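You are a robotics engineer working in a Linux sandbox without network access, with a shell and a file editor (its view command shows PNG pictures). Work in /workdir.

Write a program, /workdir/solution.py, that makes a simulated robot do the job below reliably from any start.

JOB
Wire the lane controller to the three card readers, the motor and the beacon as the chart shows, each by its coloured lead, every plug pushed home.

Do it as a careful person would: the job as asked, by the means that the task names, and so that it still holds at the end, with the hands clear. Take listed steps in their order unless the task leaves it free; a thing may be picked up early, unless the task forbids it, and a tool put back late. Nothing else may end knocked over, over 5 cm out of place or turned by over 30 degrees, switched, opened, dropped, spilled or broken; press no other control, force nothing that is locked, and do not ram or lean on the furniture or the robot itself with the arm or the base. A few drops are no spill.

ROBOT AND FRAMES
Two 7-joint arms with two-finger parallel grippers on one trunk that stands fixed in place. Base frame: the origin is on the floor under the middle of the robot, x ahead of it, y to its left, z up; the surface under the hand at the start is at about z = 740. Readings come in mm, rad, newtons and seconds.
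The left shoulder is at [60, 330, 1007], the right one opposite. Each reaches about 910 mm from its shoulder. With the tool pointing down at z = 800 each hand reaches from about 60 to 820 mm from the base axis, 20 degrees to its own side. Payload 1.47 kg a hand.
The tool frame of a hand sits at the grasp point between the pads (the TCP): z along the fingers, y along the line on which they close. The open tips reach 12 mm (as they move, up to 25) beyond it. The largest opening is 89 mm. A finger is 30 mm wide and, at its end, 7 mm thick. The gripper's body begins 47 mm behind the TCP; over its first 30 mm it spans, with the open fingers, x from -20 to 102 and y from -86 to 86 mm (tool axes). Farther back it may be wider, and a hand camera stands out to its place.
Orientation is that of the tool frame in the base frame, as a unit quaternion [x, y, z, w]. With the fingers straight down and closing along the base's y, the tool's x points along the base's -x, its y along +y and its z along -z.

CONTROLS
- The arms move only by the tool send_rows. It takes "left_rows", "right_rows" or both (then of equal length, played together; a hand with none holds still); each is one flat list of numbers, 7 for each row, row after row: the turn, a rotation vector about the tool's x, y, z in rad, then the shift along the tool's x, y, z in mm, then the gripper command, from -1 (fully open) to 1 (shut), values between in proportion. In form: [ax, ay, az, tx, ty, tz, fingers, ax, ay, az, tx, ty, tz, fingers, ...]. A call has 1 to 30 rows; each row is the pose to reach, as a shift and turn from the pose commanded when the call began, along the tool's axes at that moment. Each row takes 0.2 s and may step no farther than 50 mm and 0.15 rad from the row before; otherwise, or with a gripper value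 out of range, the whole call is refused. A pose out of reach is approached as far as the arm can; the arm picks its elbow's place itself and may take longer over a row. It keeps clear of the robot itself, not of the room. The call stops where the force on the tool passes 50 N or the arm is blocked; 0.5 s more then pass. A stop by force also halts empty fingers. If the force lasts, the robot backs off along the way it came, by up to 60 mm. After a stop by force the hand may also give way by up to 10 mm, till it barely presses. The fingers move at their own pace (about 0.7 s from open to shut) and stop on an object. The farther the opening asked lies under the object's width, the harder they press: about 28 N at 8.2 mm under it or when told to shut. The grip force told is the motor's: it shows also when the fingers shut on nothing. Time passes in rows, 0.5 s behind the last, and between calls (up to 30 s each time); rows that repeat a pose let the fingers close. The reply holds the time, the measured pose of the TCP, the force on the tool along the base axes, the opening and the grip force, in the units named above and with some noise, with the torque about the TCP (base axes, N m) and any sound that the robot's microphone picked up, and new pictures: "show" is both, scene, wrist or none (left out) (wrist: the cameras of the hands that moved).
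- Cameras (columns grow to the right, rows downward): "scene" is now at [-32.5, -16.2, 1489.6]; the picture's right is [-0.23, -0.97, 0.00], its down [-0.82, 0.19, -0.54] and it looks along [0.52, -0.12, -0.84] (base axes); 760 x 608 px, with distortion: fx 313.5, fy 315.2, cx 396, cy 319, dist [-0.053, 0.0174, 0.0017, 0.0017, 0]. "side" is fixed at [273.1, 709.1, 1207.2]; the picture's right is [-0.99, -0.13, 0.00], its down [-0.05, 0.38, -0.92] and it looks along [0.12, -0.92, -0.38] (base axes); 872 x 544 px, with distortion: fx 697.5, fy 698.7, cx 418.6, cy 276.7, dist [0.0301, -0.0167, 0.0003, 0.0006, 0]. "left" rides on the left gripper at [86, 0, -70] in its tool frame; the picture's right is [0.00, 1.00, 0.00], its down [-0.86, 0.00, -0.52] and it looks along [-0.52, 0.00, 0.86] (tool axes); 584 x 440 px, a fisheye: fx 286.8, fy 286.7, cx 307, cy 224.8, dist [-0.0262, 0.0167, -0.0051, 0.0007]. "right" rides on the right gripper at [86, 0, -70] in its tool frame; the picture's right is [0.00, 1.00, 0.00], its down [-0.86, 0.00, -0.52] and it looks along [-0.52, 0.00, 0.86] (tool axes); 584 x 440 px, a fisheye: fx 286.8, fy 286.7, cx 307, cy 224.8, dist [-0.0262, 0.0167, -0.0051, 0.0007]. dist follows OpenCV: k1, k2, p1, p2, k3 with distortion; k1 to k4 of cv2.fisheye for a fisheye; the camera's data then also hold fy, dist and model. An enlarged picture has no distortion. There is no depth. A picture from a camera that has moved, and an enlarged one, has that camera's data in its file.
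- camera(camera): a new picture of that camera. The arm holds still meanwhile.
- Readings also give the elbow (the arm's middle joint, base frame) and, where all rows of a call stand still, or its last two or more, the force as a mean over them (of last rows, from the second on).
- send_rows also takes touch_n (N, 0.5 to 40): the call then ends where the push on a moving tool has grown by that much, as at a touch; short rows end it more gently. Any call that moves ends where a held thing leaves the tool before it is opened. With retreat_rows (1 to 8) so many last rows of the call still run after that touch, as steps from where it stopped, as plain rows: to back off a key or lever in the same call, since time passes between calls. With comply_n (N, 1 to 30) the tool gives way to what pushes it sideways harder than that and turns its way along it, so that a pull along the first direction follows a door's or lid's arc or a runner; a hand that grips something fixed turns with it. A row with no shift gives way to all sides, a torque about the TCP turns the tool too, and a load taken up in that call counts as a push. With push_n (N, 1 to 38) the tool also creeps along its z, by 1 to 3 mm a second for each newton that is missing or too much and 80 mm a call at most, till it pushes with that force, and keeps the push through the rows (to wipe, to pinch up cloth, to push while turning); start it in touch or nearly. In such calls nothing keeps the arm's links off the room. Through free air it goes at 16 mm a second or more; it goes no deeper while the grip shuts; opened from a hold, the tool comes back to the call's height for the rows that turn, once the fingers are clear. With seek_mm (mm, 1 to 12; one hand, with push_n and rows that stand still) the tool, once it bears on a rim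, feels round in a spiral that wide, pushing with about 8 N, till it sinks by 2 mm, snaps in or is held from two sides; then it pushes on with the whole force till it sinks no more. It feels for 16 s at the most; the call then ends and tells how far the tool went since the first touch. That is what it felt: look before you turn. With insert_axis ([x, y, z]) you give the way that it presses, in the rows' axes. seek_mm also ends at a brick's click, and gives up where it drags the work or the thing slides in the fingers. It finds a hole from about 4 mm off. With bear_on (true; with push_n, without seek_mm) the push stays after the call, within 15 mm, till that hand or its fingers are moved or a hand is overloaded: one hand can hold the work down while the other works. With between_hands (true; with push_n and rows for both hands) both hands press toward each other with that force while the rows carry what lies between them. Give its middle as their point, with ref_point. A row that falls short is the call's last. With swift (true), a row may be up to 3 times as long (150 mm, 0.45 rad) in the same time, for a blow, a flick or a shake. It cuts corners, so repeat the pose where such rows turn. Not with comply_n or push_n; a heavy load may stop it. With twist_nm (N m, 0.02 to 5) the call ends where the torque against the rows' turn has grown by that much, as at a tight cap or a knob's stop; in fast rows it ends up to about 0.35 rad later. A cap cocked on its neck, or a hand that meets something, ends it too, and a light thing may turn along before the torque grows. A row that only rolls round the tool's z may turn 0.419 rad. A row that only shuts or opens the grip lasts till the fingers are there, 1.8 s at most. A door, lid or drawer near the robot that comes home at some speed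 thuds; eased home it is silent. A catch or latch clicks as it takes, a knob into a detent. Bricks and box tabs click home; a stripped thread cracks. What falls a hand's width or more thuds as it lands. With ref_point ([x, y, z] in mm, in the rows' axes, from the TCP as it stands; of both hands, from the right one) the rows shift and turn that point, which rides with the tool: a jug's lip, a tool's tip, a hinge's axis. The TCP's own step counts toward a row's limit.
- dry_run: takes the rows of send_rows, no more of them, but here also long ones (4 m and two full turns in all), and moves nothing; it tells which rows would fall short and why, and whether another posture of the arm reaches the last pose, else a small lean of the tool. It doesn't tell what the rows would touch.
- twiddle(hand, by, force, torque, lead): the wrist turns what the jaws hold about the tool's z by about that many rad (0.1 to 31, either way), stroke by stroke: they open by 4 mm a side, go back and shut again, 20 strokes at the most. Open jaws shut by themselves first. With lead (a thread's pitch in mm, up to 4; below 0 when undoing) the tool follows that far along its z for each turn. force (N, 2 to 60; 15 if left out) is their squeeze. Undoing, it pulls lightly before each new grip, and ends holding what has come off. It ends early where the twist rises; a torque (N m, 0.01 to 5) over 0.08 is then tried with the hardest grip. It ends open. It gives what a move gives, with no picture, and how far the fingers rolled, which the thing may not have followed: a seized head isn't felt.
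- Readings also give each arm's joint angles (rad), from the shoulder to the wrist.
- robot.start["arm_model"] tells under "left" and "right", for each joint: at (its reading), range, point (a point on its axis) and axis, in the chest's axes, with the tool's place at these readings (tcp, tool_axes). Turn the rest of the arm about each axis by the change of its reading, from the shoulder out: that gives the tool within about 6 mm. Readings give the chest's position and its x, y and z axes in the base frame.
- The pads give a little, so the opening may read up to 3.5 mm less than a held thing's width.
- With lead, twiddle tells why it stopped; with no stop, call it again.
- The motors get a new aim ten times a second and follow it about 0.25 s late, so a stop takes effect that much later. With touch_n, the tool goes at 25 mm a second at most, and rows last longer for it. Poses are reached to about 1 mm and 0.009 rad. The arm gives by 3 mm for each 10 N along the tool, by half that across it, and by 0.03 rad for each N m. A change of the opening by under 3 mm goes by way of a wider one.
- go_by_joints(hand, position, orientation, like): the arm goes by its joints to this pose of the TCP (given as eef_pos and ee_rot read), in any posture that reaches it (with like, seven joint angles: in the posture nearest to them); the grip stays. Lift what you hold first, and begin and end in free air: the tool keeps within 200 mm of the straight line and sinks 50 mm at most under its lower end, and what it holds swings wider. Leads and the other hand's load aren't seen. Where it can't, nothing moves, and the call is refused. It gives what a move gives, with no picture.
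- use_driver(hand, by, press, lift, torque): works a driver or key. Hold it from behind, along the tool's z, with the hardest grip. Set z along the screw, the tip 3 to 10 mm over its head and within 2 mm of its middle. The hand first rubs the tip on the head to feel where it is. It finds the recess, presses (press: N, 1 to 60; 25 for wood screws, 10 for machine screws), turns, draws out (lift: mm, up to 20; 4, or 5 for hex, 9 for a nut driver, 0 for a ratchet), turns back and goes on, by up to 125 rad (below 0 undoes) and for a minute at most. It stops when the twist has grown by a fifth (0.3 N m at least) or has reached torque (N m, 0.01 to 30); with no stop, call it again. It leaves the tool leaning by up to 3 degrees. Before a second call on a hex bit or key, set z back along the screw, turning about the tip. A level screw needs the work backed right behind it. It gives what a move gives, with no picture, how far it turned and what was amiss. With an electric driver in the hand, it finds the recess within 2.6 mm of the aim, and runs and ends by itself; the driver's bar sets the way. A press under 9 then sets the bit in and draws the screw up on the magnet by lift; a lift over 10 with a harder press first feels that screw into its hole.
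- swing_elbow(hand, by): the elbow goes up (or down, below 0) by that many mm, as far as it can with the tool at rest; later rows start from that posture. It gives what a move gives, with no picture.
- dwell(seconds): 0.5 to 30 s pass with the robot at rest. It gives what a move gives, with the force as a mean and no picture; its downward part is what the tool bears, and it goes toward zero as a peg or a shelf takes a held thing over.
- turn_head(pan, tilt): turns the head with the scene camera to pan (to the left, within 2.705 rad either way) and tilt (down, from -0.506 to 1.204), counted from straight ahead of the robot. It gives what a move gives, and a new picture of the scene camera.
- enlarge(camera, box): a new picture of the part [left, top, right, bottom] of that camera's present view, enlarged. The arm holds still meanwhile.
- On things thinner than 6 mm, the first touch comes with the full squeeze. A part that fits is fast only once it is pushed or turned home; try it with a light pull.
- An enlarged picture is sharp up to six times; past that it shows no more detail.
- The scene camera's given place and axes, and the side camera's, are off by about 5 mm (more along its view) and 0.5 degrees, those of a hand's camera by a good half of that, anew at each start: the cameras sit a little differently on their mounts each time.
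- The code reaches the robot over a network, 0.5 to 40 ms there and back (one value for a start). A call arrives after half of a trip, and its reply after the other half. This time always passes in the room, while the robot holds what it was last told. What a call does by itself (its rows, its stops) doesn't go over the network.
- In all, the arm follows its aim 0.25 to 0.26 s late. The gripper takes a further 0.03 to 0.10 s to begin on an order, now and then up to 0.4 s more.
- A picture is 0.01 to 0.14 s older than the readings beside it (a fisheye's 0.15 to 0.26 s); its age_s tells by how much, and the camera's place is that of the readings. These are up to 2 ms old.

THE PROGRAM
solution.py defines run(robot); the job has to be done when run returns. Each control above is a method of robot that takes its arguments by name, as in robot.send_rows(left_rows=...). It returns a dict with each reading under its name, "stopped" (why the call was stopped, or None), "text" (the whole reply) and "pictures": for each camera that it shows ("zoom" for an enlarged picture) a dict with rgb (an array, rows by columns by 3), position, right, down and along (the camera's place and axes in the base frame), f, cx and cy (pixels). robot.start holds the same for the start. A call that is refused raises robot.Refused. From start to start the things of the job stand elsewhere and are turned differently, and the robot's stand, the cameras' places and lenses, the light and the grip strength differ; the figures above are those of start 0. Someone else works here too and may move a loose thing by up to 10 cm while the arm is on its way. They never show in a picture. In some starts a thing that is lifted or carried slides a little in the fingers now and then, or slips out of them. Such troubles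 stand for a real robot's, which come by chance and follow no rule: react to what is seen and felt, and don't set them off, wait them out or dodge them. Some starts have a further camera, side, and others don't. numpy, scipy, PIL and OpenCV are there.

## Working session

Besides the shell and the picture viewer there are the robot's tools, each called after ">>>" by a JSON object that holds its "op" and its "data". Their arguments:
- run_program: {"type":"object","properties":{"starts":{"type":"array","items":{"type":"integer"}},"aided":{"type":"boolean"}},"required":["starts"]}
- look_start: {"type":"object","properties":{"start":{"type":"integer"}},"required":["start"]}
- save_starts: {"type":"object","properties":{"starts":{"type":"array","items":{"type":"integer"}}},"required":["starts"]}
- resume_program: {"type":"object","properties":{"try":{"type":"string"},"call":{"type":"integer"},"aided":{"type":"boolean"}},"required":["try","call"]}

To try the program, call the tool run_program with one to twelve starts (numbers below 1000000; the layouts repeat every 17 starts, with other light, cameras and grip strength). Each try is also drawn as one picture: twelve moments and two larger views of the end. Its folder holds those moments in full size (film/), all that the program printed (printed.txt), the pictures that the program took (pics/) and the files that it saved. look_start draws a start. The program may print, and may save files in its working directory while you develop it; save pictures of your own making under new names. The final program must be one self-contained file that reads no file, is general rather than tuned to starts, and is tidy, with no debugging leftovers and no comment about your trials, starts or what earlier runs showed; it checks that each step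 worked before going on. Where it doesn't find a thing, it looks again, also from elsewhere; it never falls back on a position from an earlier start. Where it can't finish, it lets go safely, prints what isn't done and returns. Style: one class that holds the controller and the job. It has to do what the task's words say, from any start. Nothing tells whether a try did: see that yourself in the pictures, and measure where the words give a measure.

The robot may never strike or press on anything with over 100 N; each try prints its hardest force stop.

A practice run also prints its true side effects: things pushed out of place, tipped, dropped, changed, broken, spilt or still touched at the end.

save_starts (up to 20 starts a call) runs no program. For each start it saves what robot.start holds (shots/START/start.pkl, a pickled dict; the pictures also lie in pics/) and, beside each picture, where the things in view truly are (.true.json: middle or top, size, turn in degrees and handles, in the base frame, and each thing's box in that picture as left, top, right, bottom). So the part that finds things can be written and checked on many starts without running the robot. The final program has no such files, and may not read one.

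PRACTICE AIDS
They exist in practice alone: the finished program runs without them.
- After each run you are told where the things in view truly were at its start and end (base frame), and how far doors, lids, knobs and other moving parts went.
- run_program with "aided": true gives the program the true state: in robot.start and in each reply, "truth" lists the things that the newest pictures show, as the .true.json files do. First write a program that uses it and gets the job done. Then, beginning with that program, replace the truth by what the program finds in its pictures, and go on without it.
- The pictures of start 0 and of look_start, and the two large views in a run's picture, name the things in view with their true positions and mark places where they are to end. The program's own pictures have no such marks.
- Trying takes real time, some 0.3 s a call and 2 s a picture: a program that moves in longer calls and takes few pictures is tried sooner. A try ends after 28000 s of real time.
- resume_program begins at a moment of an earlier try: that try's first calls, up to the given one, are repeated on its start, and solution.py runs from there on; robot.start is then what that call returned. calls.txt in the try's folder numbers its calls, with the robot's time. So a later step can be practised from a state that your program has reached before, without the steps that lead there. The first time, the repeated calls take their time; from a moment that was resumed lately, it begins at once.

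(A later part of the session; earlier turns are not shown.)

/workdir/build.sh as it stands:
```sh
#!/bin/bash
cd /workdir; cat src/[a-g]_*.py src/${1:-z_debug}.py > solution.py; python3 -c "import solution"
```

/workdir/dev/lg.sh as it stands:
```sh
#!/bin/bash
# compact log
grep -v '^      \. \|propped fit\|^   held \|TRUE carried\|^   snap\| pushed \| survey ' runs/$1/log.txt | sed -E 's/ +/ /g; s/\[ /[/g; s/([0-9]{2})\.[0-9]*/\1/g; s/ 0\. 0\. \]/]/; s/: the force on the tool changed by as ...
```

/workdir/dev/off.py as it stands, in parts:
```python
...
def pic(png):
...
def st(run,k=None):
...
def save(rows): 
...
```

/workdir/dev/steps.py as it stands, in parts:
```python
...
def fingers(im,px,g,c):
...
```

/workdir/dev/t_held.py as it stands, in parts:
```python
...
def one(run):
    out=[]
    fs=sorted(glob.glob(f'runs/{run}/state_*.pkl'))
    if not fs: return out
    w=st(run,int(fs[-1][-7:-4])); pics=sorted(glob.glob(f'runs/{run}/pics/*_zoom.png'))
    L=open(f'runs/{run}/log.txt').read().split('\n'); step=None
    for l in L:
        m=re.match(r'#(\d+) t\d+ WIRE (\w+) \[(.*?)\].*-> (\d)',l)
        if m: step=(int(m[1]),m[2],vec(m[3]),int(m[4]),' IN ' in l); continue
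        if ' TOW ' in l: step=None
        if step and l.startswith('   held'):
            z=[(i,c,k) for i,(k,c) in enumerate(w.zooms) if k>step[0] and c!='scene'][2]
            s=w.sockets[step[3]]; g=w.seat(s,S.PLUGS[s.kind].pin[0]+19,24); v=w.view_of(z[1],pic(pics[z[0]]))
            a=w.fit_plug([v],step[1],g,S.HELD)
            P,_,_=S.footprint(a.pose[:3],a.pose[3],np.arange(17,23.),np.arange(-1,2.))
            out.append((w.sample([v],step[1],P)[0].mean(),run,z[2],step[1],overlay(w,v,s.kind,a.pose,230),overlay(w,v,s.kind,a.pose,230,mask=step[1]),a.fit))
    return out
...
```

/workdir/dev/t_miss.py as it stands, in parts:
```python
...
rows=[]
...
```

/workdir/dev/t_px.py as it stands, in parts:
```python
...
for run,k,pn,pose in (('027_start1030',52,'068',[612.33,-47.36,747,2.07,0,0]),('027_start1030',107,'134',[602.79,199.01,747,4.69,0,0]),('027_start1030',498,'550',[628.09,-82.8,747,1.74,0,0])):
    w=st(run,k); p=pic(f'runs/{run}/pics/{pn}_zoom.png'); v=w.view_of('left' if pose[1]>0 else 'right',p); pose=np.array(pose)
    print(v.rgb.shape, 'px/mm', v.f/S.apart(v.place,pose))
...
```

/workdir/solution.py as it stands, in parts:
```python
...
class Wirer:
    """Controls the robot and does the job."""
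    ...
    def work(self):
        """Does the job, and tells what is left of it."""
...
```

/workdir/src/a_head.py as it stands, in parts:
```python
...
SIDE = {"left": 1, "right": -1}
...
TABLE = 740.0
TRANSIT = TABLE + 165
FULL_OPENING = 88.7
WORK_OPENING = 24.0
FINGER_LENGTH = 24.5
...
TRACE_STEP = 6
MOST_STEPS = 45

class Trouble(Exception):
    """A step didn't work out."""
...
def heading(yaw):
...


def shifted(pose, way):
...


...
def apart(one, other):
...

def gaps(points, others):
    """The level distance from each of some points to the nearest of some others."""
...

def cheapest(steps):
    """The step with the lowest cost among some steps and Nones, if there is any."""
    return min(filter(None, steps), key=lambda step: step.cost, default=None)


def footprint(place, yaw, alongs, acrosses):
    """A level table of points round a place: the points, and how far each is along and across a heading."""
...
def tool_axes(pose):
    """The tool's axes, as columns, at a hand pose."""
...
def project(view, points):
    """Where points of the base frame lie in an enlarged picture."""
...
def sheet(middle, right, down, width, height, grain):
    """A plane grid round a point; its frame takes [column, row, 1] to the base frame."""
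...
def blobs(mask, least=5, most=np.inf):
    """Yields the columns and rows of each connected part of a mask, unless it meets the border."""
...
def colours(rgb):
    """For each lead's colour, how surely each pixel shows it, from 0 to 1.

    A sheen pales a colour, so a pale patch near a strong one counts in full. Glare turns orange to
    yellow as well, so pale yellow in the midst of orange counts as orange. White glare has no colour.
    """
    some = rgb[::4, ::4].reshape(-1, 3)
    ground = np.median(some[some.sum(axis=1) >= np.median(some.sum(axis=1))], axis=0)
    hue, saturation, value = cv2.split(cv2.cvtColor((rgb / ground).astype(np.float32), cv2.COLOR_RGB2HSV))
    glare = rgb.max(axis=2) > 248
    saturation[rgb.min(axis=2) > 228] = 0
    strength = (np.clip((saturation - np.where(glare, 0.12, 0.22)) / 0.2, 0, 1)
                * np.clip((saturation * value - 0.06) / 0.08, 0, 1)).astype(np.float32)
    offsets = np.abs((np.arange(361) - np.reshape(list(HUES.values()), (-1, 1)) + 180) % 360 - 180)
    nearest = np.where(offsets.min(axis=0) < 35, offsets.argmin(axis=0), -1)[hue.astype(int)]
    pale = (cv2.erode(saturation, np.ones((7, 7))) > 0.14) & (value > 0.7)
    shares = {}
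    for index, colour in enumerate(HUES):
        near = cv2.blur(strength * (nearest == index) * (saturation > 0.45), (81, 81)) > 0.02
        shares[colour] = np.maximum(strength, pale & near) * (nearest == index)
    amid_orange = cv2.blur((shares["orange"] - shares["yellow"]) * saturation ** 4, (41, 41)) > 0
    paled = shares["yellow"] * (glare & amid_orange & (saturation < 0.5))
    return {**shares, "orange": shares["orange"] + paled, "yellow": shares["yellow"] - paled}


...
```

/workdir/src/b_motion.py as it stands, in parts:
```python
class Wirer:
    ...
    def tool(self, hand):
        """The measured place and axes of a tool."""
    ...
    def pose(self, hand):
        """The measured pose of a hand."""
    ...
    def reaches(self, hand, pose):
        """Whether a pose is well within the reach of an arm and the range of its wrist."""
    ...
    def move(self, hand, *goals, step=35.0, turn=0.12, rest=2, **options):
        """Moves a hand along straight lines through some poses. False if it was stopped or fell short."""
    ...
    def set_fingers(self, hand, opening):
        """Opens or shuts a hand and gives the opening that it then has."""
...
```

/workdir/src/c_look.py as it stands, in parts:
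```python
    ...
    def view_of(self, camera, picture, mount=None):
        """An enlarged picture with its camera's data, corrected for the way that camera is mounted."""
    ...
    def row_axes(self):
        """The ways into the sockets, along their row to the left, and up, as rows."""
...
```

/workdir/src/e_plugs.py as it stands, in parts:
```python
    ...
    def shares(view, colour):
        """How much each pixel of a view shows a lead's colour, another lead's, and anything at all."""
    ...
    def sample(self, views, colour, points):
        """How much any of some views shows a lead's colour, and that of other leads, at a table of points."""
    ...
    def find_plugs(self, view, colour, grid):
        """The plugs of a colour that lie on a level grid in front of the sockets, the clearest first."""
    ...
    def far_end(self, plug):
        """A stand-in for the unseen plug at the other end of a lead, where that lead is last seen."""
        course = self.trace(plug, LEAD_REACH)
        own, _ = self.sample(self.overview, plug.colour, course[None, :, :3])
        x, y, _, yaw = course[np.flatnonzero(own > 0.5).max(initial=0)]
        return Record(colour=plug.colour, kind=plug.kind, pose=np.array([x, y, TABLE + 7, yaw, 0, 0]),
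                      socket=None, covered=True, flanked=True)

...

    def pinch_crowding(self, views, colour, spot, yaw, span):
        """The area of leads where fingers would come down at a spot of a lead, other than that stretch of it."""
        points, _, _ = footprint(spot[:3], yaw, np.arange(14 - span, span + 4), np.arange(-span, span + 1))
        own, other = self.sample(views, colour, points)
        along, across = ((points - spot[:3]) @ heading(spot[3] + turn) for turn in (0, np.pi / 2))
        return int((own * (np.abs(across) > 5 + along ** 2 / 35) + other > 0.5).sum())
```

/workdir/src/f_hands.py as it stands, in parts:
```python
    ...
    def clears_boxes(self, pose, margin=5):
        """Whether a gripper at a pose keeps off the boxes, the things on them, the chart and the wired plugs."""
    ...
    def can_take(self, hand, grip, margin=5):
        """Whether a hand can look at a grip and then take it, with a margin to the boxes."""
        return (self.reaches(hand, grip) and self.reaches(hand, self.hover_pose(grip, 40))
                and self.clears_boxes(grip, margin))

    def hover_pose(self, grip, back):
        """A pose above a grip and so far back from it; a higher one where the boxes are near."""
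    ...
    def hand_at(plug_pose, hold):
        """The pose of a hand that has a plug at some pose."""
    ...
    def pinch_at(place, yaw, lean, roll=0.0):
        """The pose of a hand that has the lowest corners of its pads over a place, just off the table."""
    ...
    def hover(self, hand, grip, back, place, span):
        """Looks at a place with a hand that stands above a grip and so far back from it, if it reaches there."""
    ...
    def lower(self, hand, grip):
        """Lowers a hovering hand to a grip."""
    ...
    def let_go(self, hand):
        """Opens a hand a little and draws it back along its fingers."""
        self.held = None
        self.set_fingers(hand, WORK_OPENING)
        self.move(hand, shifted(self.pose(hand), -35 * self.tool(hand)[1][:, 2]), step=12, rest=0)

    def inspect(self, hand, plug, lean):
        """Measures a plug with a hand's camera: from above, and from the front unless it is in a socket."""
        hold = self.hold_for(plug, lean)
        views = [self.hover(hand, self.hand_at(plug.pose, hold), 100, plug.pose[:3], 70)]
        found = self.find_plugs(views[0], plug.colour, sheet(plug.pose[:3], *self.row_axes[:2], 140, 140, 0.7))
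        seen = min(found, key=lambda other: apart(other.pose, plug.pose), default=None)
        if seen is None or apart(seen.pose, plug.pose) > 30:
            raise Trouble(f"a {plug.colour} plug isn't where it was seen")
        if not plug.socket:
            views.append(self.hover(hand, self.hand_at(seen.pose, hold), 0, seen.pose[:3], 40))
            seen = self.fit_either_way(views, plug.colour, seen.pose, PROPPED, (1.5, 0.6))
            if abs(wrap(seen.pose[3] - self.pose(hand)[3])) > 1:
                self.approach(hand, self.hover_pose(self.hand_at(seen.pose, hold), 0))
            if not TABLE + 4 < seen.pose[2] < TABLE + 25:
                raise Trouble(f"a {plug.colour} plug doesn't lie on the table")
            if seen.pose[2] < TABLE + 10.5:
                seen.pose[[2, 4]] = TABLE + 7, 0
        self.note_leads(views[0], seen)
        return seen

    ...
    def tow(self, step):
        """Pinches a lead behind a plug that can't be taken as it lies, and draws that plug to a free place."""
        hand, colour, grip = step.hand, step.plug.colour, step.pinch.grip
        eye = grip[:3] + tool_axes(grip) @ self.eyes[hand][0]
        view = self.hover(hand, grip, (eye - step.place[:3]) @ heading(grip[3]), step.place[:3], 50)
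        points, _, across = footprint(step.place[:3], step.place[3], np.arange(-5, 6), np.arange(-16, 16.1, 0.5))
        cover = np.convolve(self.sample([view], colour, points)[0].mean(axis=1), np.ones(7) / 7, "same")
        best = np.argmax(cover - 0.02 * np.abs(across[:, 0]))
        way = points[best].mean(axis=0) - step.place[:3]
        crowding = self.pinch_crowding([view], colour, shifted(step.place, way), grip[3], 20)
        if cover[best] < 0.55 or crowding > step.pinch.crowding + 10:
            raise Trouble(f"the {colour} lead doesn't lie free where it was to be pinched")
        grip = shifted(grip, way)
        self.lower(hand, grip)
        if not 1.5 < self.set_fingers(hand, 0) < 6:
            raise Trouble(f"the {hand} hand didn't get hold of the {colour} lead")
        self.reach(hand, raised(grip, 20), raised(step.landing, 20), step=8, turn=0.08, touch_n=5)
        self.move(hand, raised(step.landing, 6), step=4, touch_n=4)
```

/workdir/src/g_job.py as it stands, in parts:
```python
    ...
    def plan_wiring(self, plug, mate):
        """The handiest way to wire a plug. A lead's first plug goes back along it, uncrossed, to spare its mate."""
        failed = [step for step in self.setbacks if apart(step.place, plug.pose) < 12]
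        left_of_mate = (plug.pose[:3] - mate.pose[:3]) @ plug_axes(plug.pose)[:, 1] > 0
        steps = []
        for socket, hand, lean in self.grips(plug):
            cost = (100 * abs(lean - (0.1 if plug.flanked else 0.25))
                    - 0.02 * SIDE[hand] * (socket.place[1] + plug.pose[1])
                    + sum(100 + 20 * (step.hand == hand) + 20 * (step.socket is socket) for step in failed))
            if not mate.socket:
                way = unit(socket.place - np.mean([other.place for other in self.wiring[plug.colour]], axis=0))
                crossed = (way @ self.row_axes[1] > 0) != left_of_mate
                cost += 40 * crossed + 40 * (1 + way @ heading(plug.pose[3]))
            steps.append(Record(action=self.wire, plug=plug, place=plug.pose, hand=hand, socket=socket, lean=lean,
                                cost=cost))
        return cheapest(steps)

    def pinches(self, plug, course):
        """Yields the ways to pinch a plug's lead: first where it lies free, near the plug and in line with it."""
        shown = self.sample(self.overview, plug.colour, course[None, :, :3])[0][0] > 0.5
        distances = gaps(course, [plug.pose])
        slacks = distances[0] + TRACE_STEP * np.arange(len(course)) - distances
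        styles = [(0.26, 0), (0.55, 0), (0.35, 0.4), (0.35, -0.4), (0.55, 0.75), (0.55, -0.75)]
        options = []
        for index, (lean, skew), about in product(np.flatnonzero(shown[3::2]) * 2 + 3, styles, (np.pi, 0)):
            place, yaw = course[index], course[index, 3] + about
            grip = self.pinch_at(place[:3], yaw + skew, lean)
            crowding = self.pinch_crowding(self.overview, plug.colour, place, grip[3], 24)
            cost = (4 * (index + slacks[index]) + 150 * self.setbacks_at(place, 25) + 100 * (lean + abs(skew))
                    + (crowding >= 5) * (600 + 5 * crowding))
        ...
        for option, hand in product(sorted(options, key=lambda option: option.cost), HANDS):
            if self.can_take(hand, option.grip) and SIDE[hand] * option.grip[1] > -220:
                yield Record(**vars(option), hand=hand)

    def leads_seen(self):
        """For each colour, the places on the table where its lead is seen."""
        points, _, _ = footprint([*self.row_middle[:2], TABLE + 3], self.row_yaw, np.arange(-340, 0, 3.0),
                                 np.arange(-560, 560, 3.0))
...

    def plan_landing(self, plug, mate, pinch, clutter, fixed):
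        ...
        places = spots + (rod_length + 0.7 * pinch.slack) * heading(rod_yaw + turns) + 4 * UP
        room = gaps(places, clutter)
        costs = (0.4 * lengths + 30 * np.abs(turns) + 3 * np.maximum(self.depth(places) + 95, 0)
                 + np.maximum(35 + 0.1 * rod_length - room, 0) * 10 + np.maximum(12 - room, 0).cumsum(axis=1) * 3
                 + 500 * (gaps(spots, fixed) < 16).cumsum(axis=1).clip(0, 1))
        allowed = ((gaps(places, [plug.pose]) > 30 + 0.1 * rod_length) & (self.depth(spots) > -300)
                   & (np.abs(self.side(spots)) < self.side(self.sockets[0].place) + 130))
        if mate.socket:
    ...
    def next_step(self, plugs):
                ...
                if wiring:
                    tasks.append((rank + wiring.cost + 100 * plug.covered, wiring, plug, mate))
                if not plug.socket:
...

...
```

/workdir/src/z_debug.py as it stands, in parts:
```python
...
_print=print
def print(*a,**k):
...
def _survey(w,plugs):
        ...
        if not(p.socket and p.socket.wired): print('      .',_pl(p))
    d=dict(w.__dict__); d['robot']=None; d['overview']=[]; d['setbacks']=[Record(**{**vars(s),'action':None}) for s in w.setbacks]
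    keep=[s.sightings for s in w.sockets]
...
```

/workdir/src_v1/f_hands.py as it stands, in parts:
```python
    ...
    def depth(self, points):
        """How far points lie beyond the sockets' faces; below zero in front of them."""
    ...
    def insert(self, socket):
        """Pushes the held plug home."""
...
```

View /workdir/v/t.png

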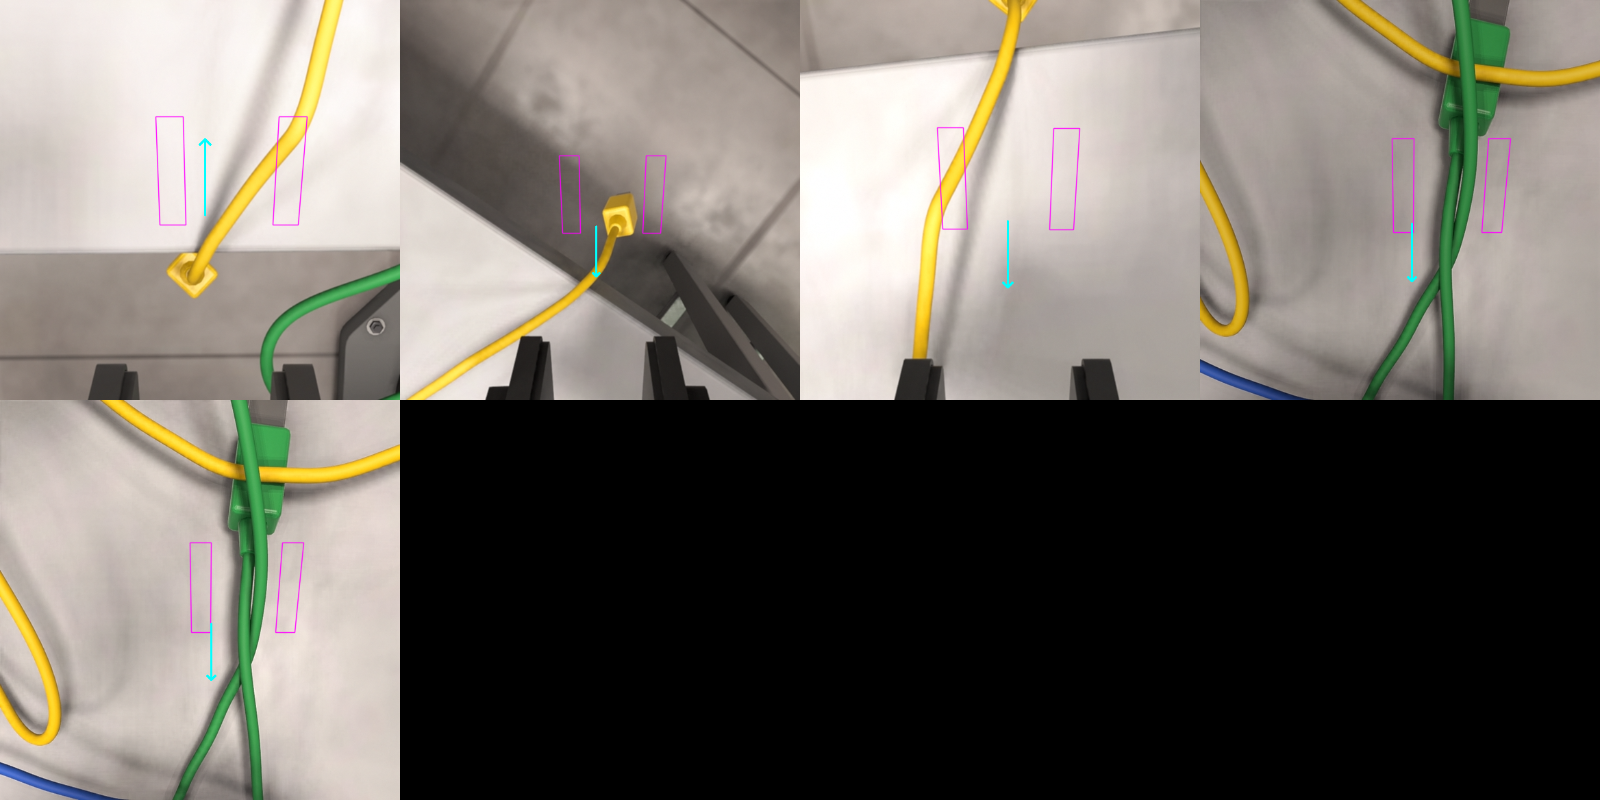

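```bash
cd /workdir && rm -rf src_v4 && cp -r src src_v4 && python3 - <<'EOF'
import re
def sub(f,a,b):
    s=open(f).read(); assert s.count(a)==1,(f,a,s.count(a)); open(f,'w').write(s.replace(a,b))
A,E,F,G='src/a_head.py','src/e_plugs.py','src/f_hands.py','src/g_job.py'
sub(A,"TRANSIT = TABLE + 165\n","TABLE_FRONT = -340.0\nTRANSIT = TABLE + 165\n")
sub(A,"MOST_STEPS = 45","MOST_STEPS = 60")
sub(A,'''    yellow as well, so pale yellow in the midst of orange counts as orange. White glare has no colour.
''','''    yellow as well, so pale yellow in the midst of orange counts as orange. A bleached patch has the
    colour that encloses it; white glare has none.
''')
sub(A,'''    return {**shares, "orange": shares["orange"] + paled, "yellow": shares["yellow"] - paled}
''','''    shares.update(orange=shares["orange"] + paled, yellow=shares["yellow"] - paled)
    bleached = (rgb[..., 1] > 245) & (saturation > 0.08)
    for share in shares.values():
        for columns, rows in map(np.transpose, blobs(share < 0.7)):
            if bleached[rows, columns].mean() > 0.6:
                share[rows, columns] = 1
    return shares
''')
sub(F,'''        """Whether a hand can look at a grip and then take it, with a margin to the boxes."""
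        return (self.reaches(hand, grip) and self.reaches(hand, self.hover_pose(grip, 40))
                and self.clears_boxes(grip, margin))
''','''        """Whether a hand can look at a grip on the table and then take it, clear of the boxes and the other arm."""
        return (SIDE[hand] * grip[1] > -220 and self.depth(grip[:3]) > TABLE_FRONT and self.reaches(hand, grip)
                and self.reaches(hand, self.hover_pose(grip, 40)) and self.clears_boxes(grip, margin))
''')
sub(G,"            if self.can_take(hand, option.grip) and SIDE[hand] * option.grip[1] > -220:\n","            if self.can_take(hand, option.grip):\n")
sub(F,'''        """Opens a hand a little and draws it back along its fingers."""
        self.held = None
        self.set_fingers(hand, WORK_OPENING)
        self.move(hand, shifted(self.pose(hand), -35 * self.tool(hand)[1][:, 2]), step=12, rest=0)
''','''        """Opens a hand a little, rolls it upright, so that nothing stays on a finger, and draws it back."""
        self.held = None
        self.set_fingers(hand, WORK_OPENING)
        place, axes = self.tool(hand)
        tips = np.array([*(place + FINGER_LENGTH * axes[:, 2]), *self.pose(hand)[3:5], 0])
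        way = [shifted(tips, -(FINGER_LENGTH + back) * tool_axes(tips)[:, 2]) for back in (0, 35)]
        self.move(hand, *way, step=12, rest=0)
''')
sub(F,'''        views = [self.hover(hand, self.hand_at(plug.pose, hold), 100, plug.pose[:3], 70)]
        found = self.find_plugs(views[0], plug.colour, sheet(plug.pose[:3], *self.row_axes[:2], 140, 140, 0.7))
        seen = min(found, key=lambda other: apart(other.pose, plug.pose), default=None)
        if seen is None or apart(seen.pose, plug.pose) > 30:
            raise Trouble(f"a {plug.colour} plug isn't where it was seen")
''','''        for back in (100, 55):
            views = [self.hover(hand, self.hand_at(plug.pose, hold), back, plug.pose[:3], 70)]
            found = self.find_plugs(views[0], plug.colour, sheet(plug.pose[:3], *self.row_axes[:2], 140, 140, 0.7))
            seen = min(found, key=lambda other: apart(other.pose, plug.pose), default=None)
            if seen and apart(seen.pose, plug.pose) < 30:
                break
        else:
            raise Trouble(f"the {plug.colour} plug isn't where it was seen")
''')
s=open(F).read(); s=s.replace('f"a {plug.colour} plug','f"the {plug.colour} plug').replace(' a {plug.colour} plug',' the {plug.colour} plug'); open(F,'w').write(s)
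sub(F,'''        points, _, across = footprint(step.place[:3], step.place[3], np.arange(-5, 6), np.arange(-16, 16.1, 0.5))
        cover = np.convolve(self.sample([view], colour, points)[0].mean(axis=1), np.ones(7) / 7, "same")
        best = np.argmax(cover - 0.02 * np.abs(across[:, 0]))
        way = points[best].mean(axis=0) - step.place[:3]
        crowding = self.pinch_crowding([view], colour, shifted(step.place, way), grip[3], 20)
        if cover[best] < 0.55 or crowding > step.pinch.crowding + 10:
            raise Trouble(f"the {colour} lead doesn't lie free where it was to be pinched")
        grip = shifted(grip, way)
        self.lower(hand, grip)
''','''        spot = self.find_lead(view, colour, step.place)
        grip = self.pinch_at(spot[:3], grip[3] + spot[3] - step.place[3], grip[4])
        if self.pinch_crowding([view], colour, spot, grip[3], 20) > step.pinch.crowding + 10:
            raise Trouble(f"the {colour} lead doesn't lie free where it was to be pinched")
        self.lower(hand, grip)
''')
sub(E,'''    def pinch_crowding(''','''    def find_lead(self, view, colour, spot):
        """The place and heading of a lead, a little to either side of a spot where it was seen."""
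        finds = []
        for aside, turn in product(np.arange(-24, 24.1, 0.5), np.linspace(-0.45, 0.45, 7)):
            place = spot[:3] + aside * heading(spot[3] + np.pi / 2)
            points, _, _ = footprint(place, spot[3] + turn, np.arange(-10, 11), np.linspace(-2, 2, 9))
            cover = self.sample([view], colour, points)[0].mean()
            finds.append(Record(cost=0.015 * abs(aside) + 0.2 * abs(turn) - cover, spot=[*place, spot[3] + turn]))
        if cheapest(finds).cost > -0.35:
            raise Trouble(f"the {colour} lead isn't where it was seen")
        return np.array(cheapest(finds).spot)

    def pinch_crowding(''')
sub(A,'''def cheapest(steps):
    """The step with the lowest cost among some steps and Nones, if there is any."""
    return min(filter(None, steps), key=lambda step: step.cost, default=None)
''','''def cheapest(choices):
    """The one with the lowest cost among some choices and Nones, if there is any."""
    return min(filter(None, choices), key=lambda choice: choice.cost, default=None)
''')
sub(G,"np.arange(-340, 0, 3.0),","np.arange(TABLE_FRONT, 0, 3),")
sub(G,'''        room = gaps(places, clutter)
        costs = (0.4 * lengths + 30 * np.abs(turns) + 3 * np.maximum(self.depth(places) + 95, 0)
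''','''        room, depths = gaps(places, clutter), self.depth(places)
        costs = (0.4 * lengths + 30 * np.abs(turns) + 3 * np.abs(depths - np.clip(depths, TABLE_FRONT + 90, -95))
''')
sub(G,"(self.depth(spots) > -300)","(self.depth(spots) > TABLE_FRONT + 40)")
sub(G,'''        failed = [step for step in self.setbacks if apart(step.place, plug.pose) < 12]
''','''        failed = [step for step in self.setbacks if apart(step.place, plug.pose) < (12 if plug.fit > 0.8 else 40)]
''')
sub(G,"tasks.append((rank + wiring.cost + 100 * plug.covered, wiring, plug, mate))","doubt = 100 * plug.covered + 500 * max(0.8 - plug.fit, 0)\n                    tasks.append((rank + wiring.cost + doubt, wiring, plug, mate))")
sub(E,"                      socket=None, covered=True, flanked=True)","                      fit=0, socket=None, covered=True, flanked=True)")
EOF
./build.sh z_debug && awk 'length>120{print FILENAME": "FNR}' src/[a-g]*.py; rm -f v/t.png; python3 dev/t_miss.py 027_start1030:52,61,107,116,428,498 | cut -c1-250
```

```text
027_start1030 52 orange [611.5  -47.2  747.     2.03   0.     0.  ] [(array([612.35, -47.4 , 747.  ,   2.07,   0.  ,   0.  ]), np.float64(0.89)), (array([577.26, -66.46, 747.  ,   2.08,   0.  ,   0.  ]), np.float64(0.74))] direct [612.33 -47.36 747. 
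027_start1030 61 orange [576.4  -66.3  747.     2.03   0.     0.  ] [(array([612.02, -47.13, 747.  ,   2.06,   0.  ,   0.  ]), np.float64(0.85))] direct [576.92 -65.96 747.     2.07   0.     0.  ] 0.6694655933206586 runs/027_start1030/pics/079_zoom.p
027_start1030 107 yellow [603.  198.1 747.    4.7   0.    0. ] [(array([602.8 , 199.01, 747.  ,   4.69,   0.  ,   0.  ]), np.float64(0.92))] direct [602.8  198.99 747.     4.69   0.     0.  ] 0.9228783219003446 runs/027_start1030/pics/134_zoom.png
027_start1030 116 yellow [603.   198.1  747.     4.71   0.     0.  ] [(array([602.83, 198.98, 747.  ,   4.69,   0.  ,   0.  ]), np.float64(0.92))] direct [602.84 199.03 747.     4.69   0.     0.  ] 0.9271723035613412 runs/027_start1030/pics/144_zoom.
027_start1030 428 orange [591.1  -88.5  747.     1.84   0.     0.  ] [(array([591.8 , -88.75, 747.  ,   1.87,   0.  ,   0.  ]), np.float64(0.89)), (array([612.45, -48.7 , 747.  ,   2.02,   0.  ,   0.  ]), np.float64(0.85))] direct [591.79 -88.71 747.
027_start1030 498 orange [627.2  -82.5  747.     1.71   0.     0.  ] [(array([628.11, -82.91, 747.  ,   1.74,   0.  ,   0.  ]), np.float64(0.89)), (array([ 705.84, -131.55,  747.  ,    6.31,    0.  ,    0.  ]), np.float64(0.72))] direct [628.09 -82.8
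```

View /workdir/v/t.png

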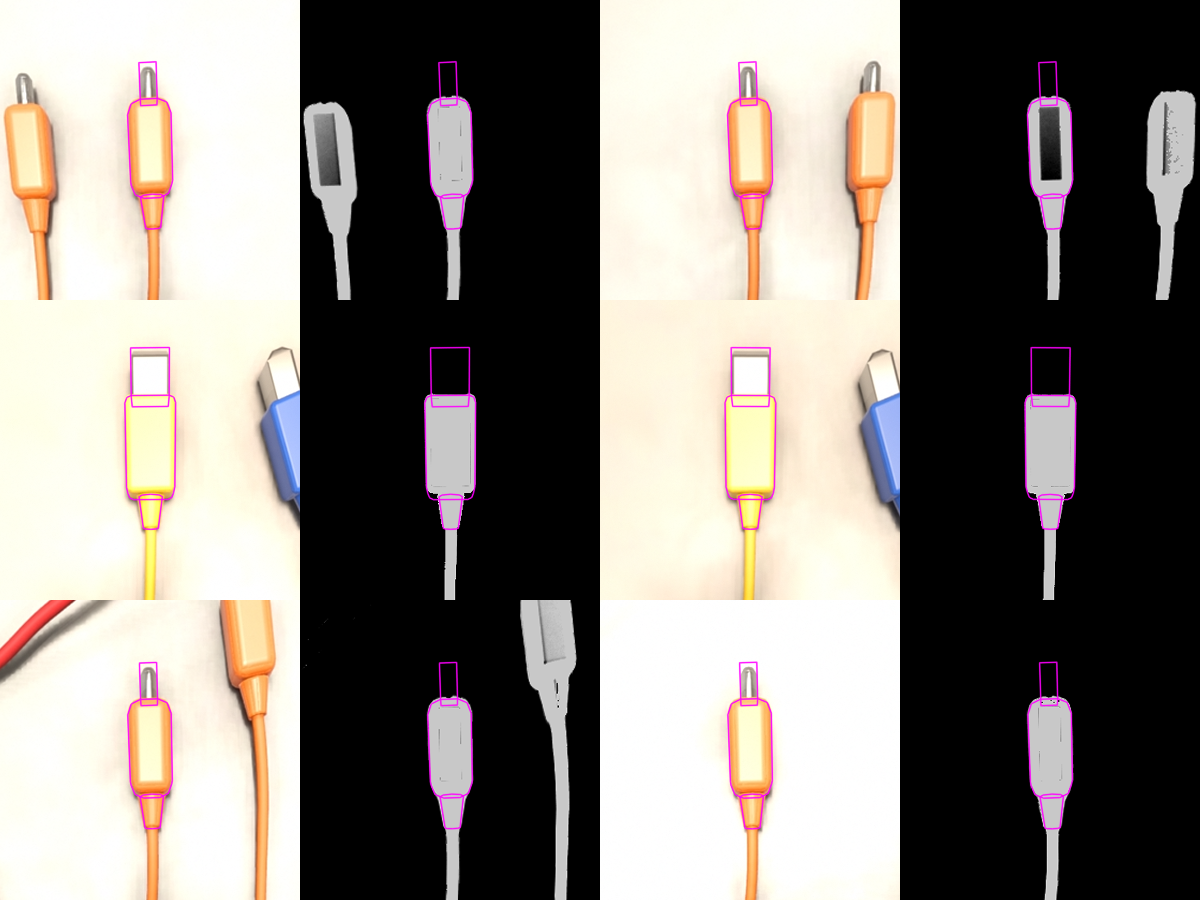

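```bash
cd /workdir && python3 - <<'EOF'
import sys; sys.path.insert(0,'dev')
from steps import *
ims=[]
for run,k,pn,pose in (('027_start1030',61,'079',[576.92,-65.96,747,2.07,0,0]),('027_start1030',52,'068',[577.26, -66.46, 747,2.08,0,0])):
    w=st(run,k); p=pic(f'runs/{run}/pics/{pn}_zoom.png'); v=w.view_of('right',p); pose=np.array(pose)
    x,y=np.round(S.project(v,pose[:3])).astype(int); c=S.colours(v.rgb)
    cut=lambda a:cv2.resize(a[y-55:y+55,x-35:x+35],None,fx=4,fy=4,interpolation=cv2.INTER_NEAREST)
    print(v.rgb[y-42:y-25,x]); print(v.rgb[y,x])
    ims+= [cut(v.rgb),cut(np.dstack([c['orange']*255,c['yellow']*255,(c['orange']<0.7)*120]).astype(np.uint8))]
save([ims])
EOF
```

```text
[[255 177 102]
 [254 177 102]
 [253 182 109]
 [254 191 123]
 [254 203 142]
 [255 218 163]
 [255 234 183]
 [255 238 190]
 [255 238 192]
 [254 238 192]
 [255 240 195]
 [255 240 195]
 [255 240 195]
 [255 240 196]
 [255 239 195]
 [254 239 194]
 [255 240 196]]
[255 245 204]
[[255 188 111]
 [252 188 112]
 [254 195 122]
 [253 201 134]
 [253 211 150]
 [255 228 171]
 [255 237 183]
 [253 236 184]
 [252 236 184]
 [254 237 187]
 [252 235 185]
 [254 237 186]
 [254 237 186]
 [253 236 185]
 [253 236 185]
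 [254 237 186]
 [255 237 187]]
[255 243 195]
```

View /workdir/v/t.png

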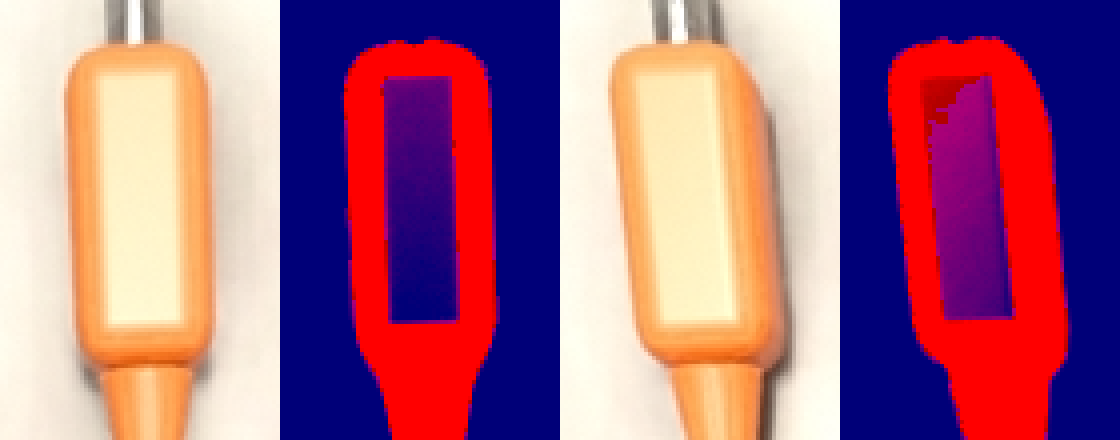

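```bash
cd /workdir && sed -i 's/bleached = (rgb\[..., 1\] > 245) \& (saturation > 0.08)/bleached = glare \& (hue > 36) \& (saturation > 0.08)/' src/a_head.py && ./build.sh && cat > dev/t_fill.py <<'EOF'
import sys; sys.path.insert(0,'dev')
from off import *
import inspect as I, time
src=I.getsource(S.colours).replace("share[rows, columns] = 1","share[rows, columns] = 1; FOUND.append((rows,columns))")
ns=dict(vars(S)); ns['FOUND']=F=[]; exec(src,ns)
hits=[]; t=time.time(); n=0
for run in sys.argv[1:]:
    for p in sorted(glob.glob(run+'/pics/*_zoom.png'))[10::3]:
        rgb=np.array(Image.open(p).convert('RGB')); n+=1
        if (rgb.max(axis=2)>248).mean()<0.0005: continue
        F.clear(); ns['colours'](rgb)
        for r,c in F: hits.append((len(r),p,r,c))
print(n,len(hits),time.time()-t)
hits.sort(key=lambda h:-h[0]); ims=[]
for a,p,r,c in hits[:24]+hits[24::max(1,len(hits)//24)][:24]:
    im=np.array(Image.open(p).convert('RGB')); m=np.zeros(im.shape[:2],np.uint8); m[r,c]=1
    cv2.drawContours(im,cv2.findContours(m,0,1)[0],-1,(255,0,255),1)
    s=int(max(np.ptp(r),np.ptp(c))*0.7+25); im=np.pad(im,((s,s),(s,s),(0,0))); y,x=int(r.mean()),int(c.mean())
    im=cv2.resize(im[y:y+2*s,x:x+2*s],(150,150)); cv2.putText(im,str(a),(2,14),0,0.5,(0,0,0),1); ims.append(im)
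save([ims[i:i+12] for i in range(0,len(ims),12)])
EOF
rm -f v/t.png; timeout 550 python3 dev/t_fill.py runs/027_* runs/023_* runs/022_*
```

```text
807 33 76.29356646537781
```

View /workdir/v/t.png

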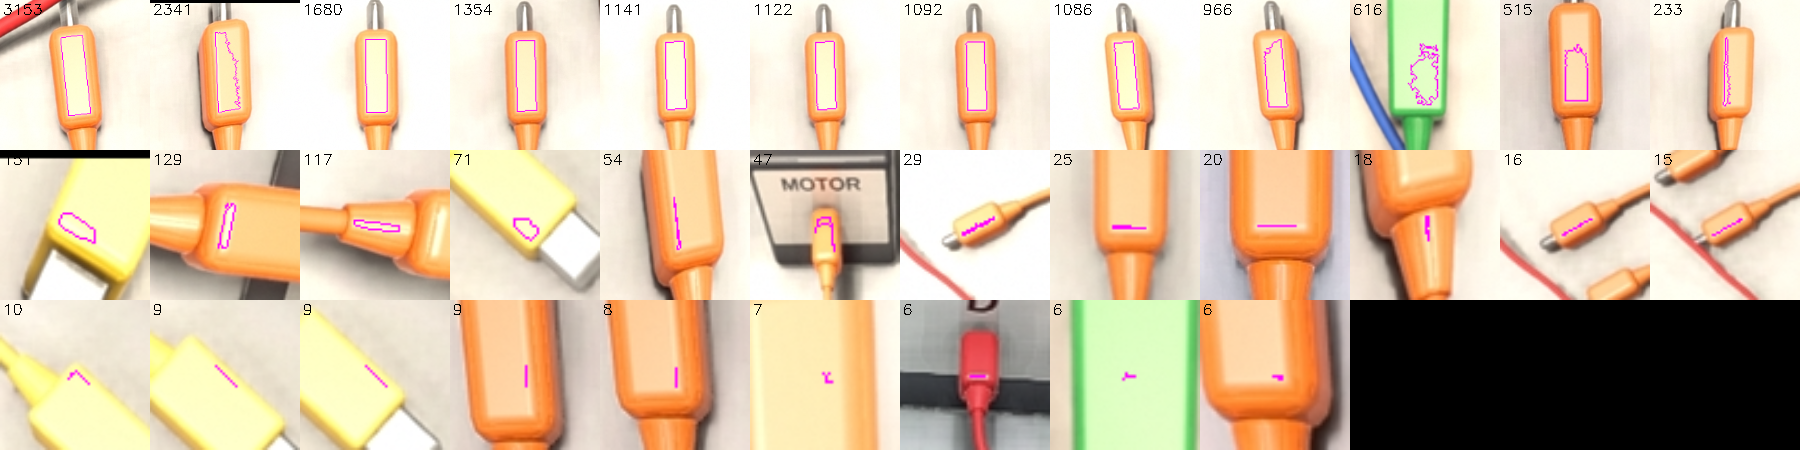

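```bash
cd /workdir && cat > dev/resume.sh <<'EOF'
#!/bin/bash
# dev/resume.sh RUN STATE : debug build that goes on from a saved state
cd /workdir; ./build.sh z_debug
python3 - "$1" "$2" <<'PY'
import sys,base64,zlib
b=base64.b64encode(zlib.compress(open('runs/%s/state_%03d.pkl'%(sys.argv[1],int(sys.argv[2])),'rb').read()))
open('solution.py','a').write('''
def run(robot):
    import base64,zlib
    w=Wirer.__new__(Wirer); w.__dict__=pickle.loads(zlib.decompress(base64.b64decode(%r)))
    w.robot=robot; w.reading={**w.reading,**robot.start}; w.prepare=lambda:None; w.n=0; w.zoom_ids=[]; del w.zooms
    w.work()
    L=open('log.txt').read()
    _print('steps',L.count(' WIRE ')+L.count(' TOW '),'tows',L.count(' TOW '),'setbacks',L.count('Setback'))
'''%b)
PY
EOF
chmod +x dev/resume.sh; sed -i "s/d\['robot'\]=None;/d['robot']=None; d.pop('prepare',0);/" src/z_debug.py; dev/resume.sh 027_start1026 164; ls -la solution.py
```

```text
-rw-r--r-- 1 agent agent 77840 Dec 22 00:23 solution.py
```

>>> {"op": "resume_program", "data": {"try": "027_start1026", "call": 162}}

```text
start 1026: the program ran to its end; ended at 1061 s after 380 calls; force stops 0; side effects: none; picture: runs/029_start1026/film.png
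truly, at the start (base frame, mm): yellow lead middle [685.0, 290.0, 751.0]; yellow plug middle [641.0, 162.0, 747.0], turned 163.0 degrees; yellow plug middle [680.0, 150.0, 747.0], turned 163.0 degrees; green lead middle [384.0, 302.0, 740.0]; green plug middle [431.0, 171.0, 747.0], turned -152.0 degrees; green plug middle [466.0, 190.0, 747.0], turned -152.0 degrees; blue lead middle [601.0, 261.0, 743.0]; blue plug middle [521.0, 127.0, 747.0], turned 157.0 degrees; blue plug middle [557.0, 111.0, 747.0], turned 157.0 degrees; red lead middle [502.0, -267.0, 743.0]; red plug middle [492.0, -131.0, 747.0], turned -4.0 degrees; red plug middle [532.0, -134.0, 747.0], turned -4.0 degrees; orange lead middle [583.0, -122.0, 743.0]; orange plug middle [592.0, 17.0, 747.0], turned -19.0 degrees; orange plug middle [630.0, 4.0, 747.0], turned -19.0 degrees
truly, at the end (base frame, mm): yellow lead middle [611.0, 212.0, 763.0]; yellow plug middle [702.0, 300.0, 780.0], turned -90.0 degrees; yellow plug middle [703.0, 122.0, 780.0], turned -90.0 degrees; green lead middle [571.0, 148.0, 758.0]; green plug middle [702.0, 76.0, 780.0], turned -90.0 degrees; green plug middle [702.0, 220.0, 780.0], turned -90.0 degrees; blue lead middle [601.0, 194.0, 758.0]; blue plug middle [702.0, 30.0, 780.0], turned -90.0 degrees; blue plug middle [702.0, 380.0, 780.0], turned -90.0 degrees; red lead middle [604.0, -177.0, 758.0]; red plug middle [701.0, -16.0, 780.0], turned -90.0 degrees; red plug middle [701.0, -300.0, 780.0], turned -90.0 degrees; orange lead middle [572.0, -127.0, 758.0]; orange plug middle [700.0, -62.0, 781.0], turned -90.0 degrees; orange plug middle [701.0, -180.0, 780.0], turned -90.0 degrees
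Done: every plug is home.
steps 21 tows 7 setbacks 5
```

```bash
cd /workdir && dev/lg.sh 029_start1026 | grep -v lowered | head -70; rm -f v/t.png; python3 dev/steps.py 029_start1026 0 21
```

```text
#2 TOW yellow [299 398 747 198] fit 0.78 fl left at [379 423 743 360] grip [384 423 768 360 14 0. ] to [542 282 768 -52 14 0. ] crowd 0 cost 176 cpu 2.9
 #9 took 3.3 asked 0 23
#18 WIRE yellow [472 325 747 279] fit 0.90 -> 3 left 0.26
 #23 inspected yellow [471 326 747 276] fit 0.84
 #27 took 14 asked 0 22
Setback: the yellow plug stands on its narrow side.
#33 TOW yellow [471 325 747 277] fit 0.89 left at [468 372 743 462] grip [469 367 768 642 14 0. ] to [488 416 772 -78 14 -54] crowd 1 cost 57 cpu 2.4
 #40 took 3.2 asked 0 20
#48 WIRE yellow [462 370 747 257] fit 0.83 -> 3 left 0.26
 #53 inspected yellow [461 371 747 255] fit 0.86
 #57 took 13 asked 0 23
Setback: the yellow plug stands on its narrow side.
#63 TOW yellow [460 370 747 256] fit 0.85 left at [473 416 743 441] grip [472 411 768 621 14 0. ] to [463 457 772 -98 14 54] crowd 0 cost 56 cpu 2.1
 #70 took 2.9 asked 0 21
#78 WIRE yellow [465 411 747 241] fit 0.80 -> 3 left 0.26
 #83 inspected yellow [464 412 747 238] fit 0.84
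 #87 took 13 asked 0 22
Setback: the yellow plug stands on its narrow side.
#93 TOW yellow [463 412 747 240] fit 0.80 left at [488 452 743 420] grip [486 448 768 600 14 0. ] to [490 497 772 -119 14 54] crowd 0 cost 56 cpu 3.3
 #100 took 3.4 asked 0 20
#108 WIRE yellow [476 456 747 219] fit 0.80 -> 3 left 0.26
 #113 inspected yellow [476 457 747 218] fit 0.85
 #117 took 14 asked 0 23
Setback: the yellow plug stands on its narrow side.
#123 WIRE red [531 -132 747 85] fit 0.91 fl -> 9 right 0.1
 #128 inspected red [531 -133 747 86] fit 0.92 fl
 #132 took 14 asked 15 0.0
 #133 took 14 asked 0 22
#146 WIRE red [491 -130 747 83] fit 0.90 -> 6 right 0.26
 #151 inspected red [491 -132 747 84] fit 0.91
 #155 took 14 asked 0 23
#168 WIRE orange [628 5.6 747 71] fit 0.96 -> 8 right 0.26
 #173 inspected orange [629 3.8 747 71] fit 0.87 fl
 #177 took 15 asked 15 0.0
 #178 took 13 asked 0 23
#190 WIRE orange [589 -8.1 747 49] fit 0.89 -> 7 right 0.26
 #195 inspected orange [590 -8.9 747 49] fit 0.91
 #199 took 14 asked 0 22
#211 WIRE blue [556 113 747 256] fit 0.92 fl -> 0 left 0.1
 #216 inspected blue [556 115 747 255] fit 0.93
 #220 took 16 asked 0 23
#233 WIRE blue [550 194 747 253] fit 0.93 -> 5 left 0.26
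 #238 inspected blue [551 195 747 252] fit 0.92
 #242 took 16 asked 0 22
#255 TOW yellow [474 457 747 220] fit 0.79 left at [512 487 743 395] grip [516 490 768 395 14 0. ] to [562 431 772 -12 14 54] crowd 0 cost 87 cpu 3.7
 #262 took 3.0 asked 0 22
#270 TOW yellow [513 454 747 204] fit 0.86 left at [556 475 743 384] grip [561 477 768 384 14 0. ] to [619 457 768 -5.7 14 0. ] crowd 0 cost 78 cpu 2.9
 #277 took 2.7 asked 0 22
#285 TOW yellow [565 463 747 195] fit 0.88 left at [611 476 743 375 ] grip [616 478 768 375 14 0. ] to [658 412 768 -39 14 0. ] crowd 0 cost 97 cpu 2.6
 #292 took 3.2 asked 0 22
#300 WIRE yellow [603 447 747 159] fit 0.87 -> 3 left 0.26
 #305 inspected yellow [601 447 755 160 5.3 0. ] fit 0.84
 #309 took 0.0 asked 0 17
Setback: the left hand didn't get hold of the yellow plug.
#315 WIRE green [465 191 747 298] fit 0.91 -> 2 left 0.26
 #320 inspected green [464 192 747 298] fit 0.92
 #324 took 16 asked 0 23
#336 WIRE green [427 159 747 260] fit 0.89 -> 4 left 0.26
 #341 inspected green [427 160 747 260] fit 0.91
 #345 took 15 asked 0 23
#358 WIRE yellow [601 447 747 162] fit 0.84 fl -> 3 left 0.1
 #363 inspected yellow [600 447 750 163 8.4 0. ] fit 0.80
 #367 took 17 asked 0 23
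Done: every plug is home.
```

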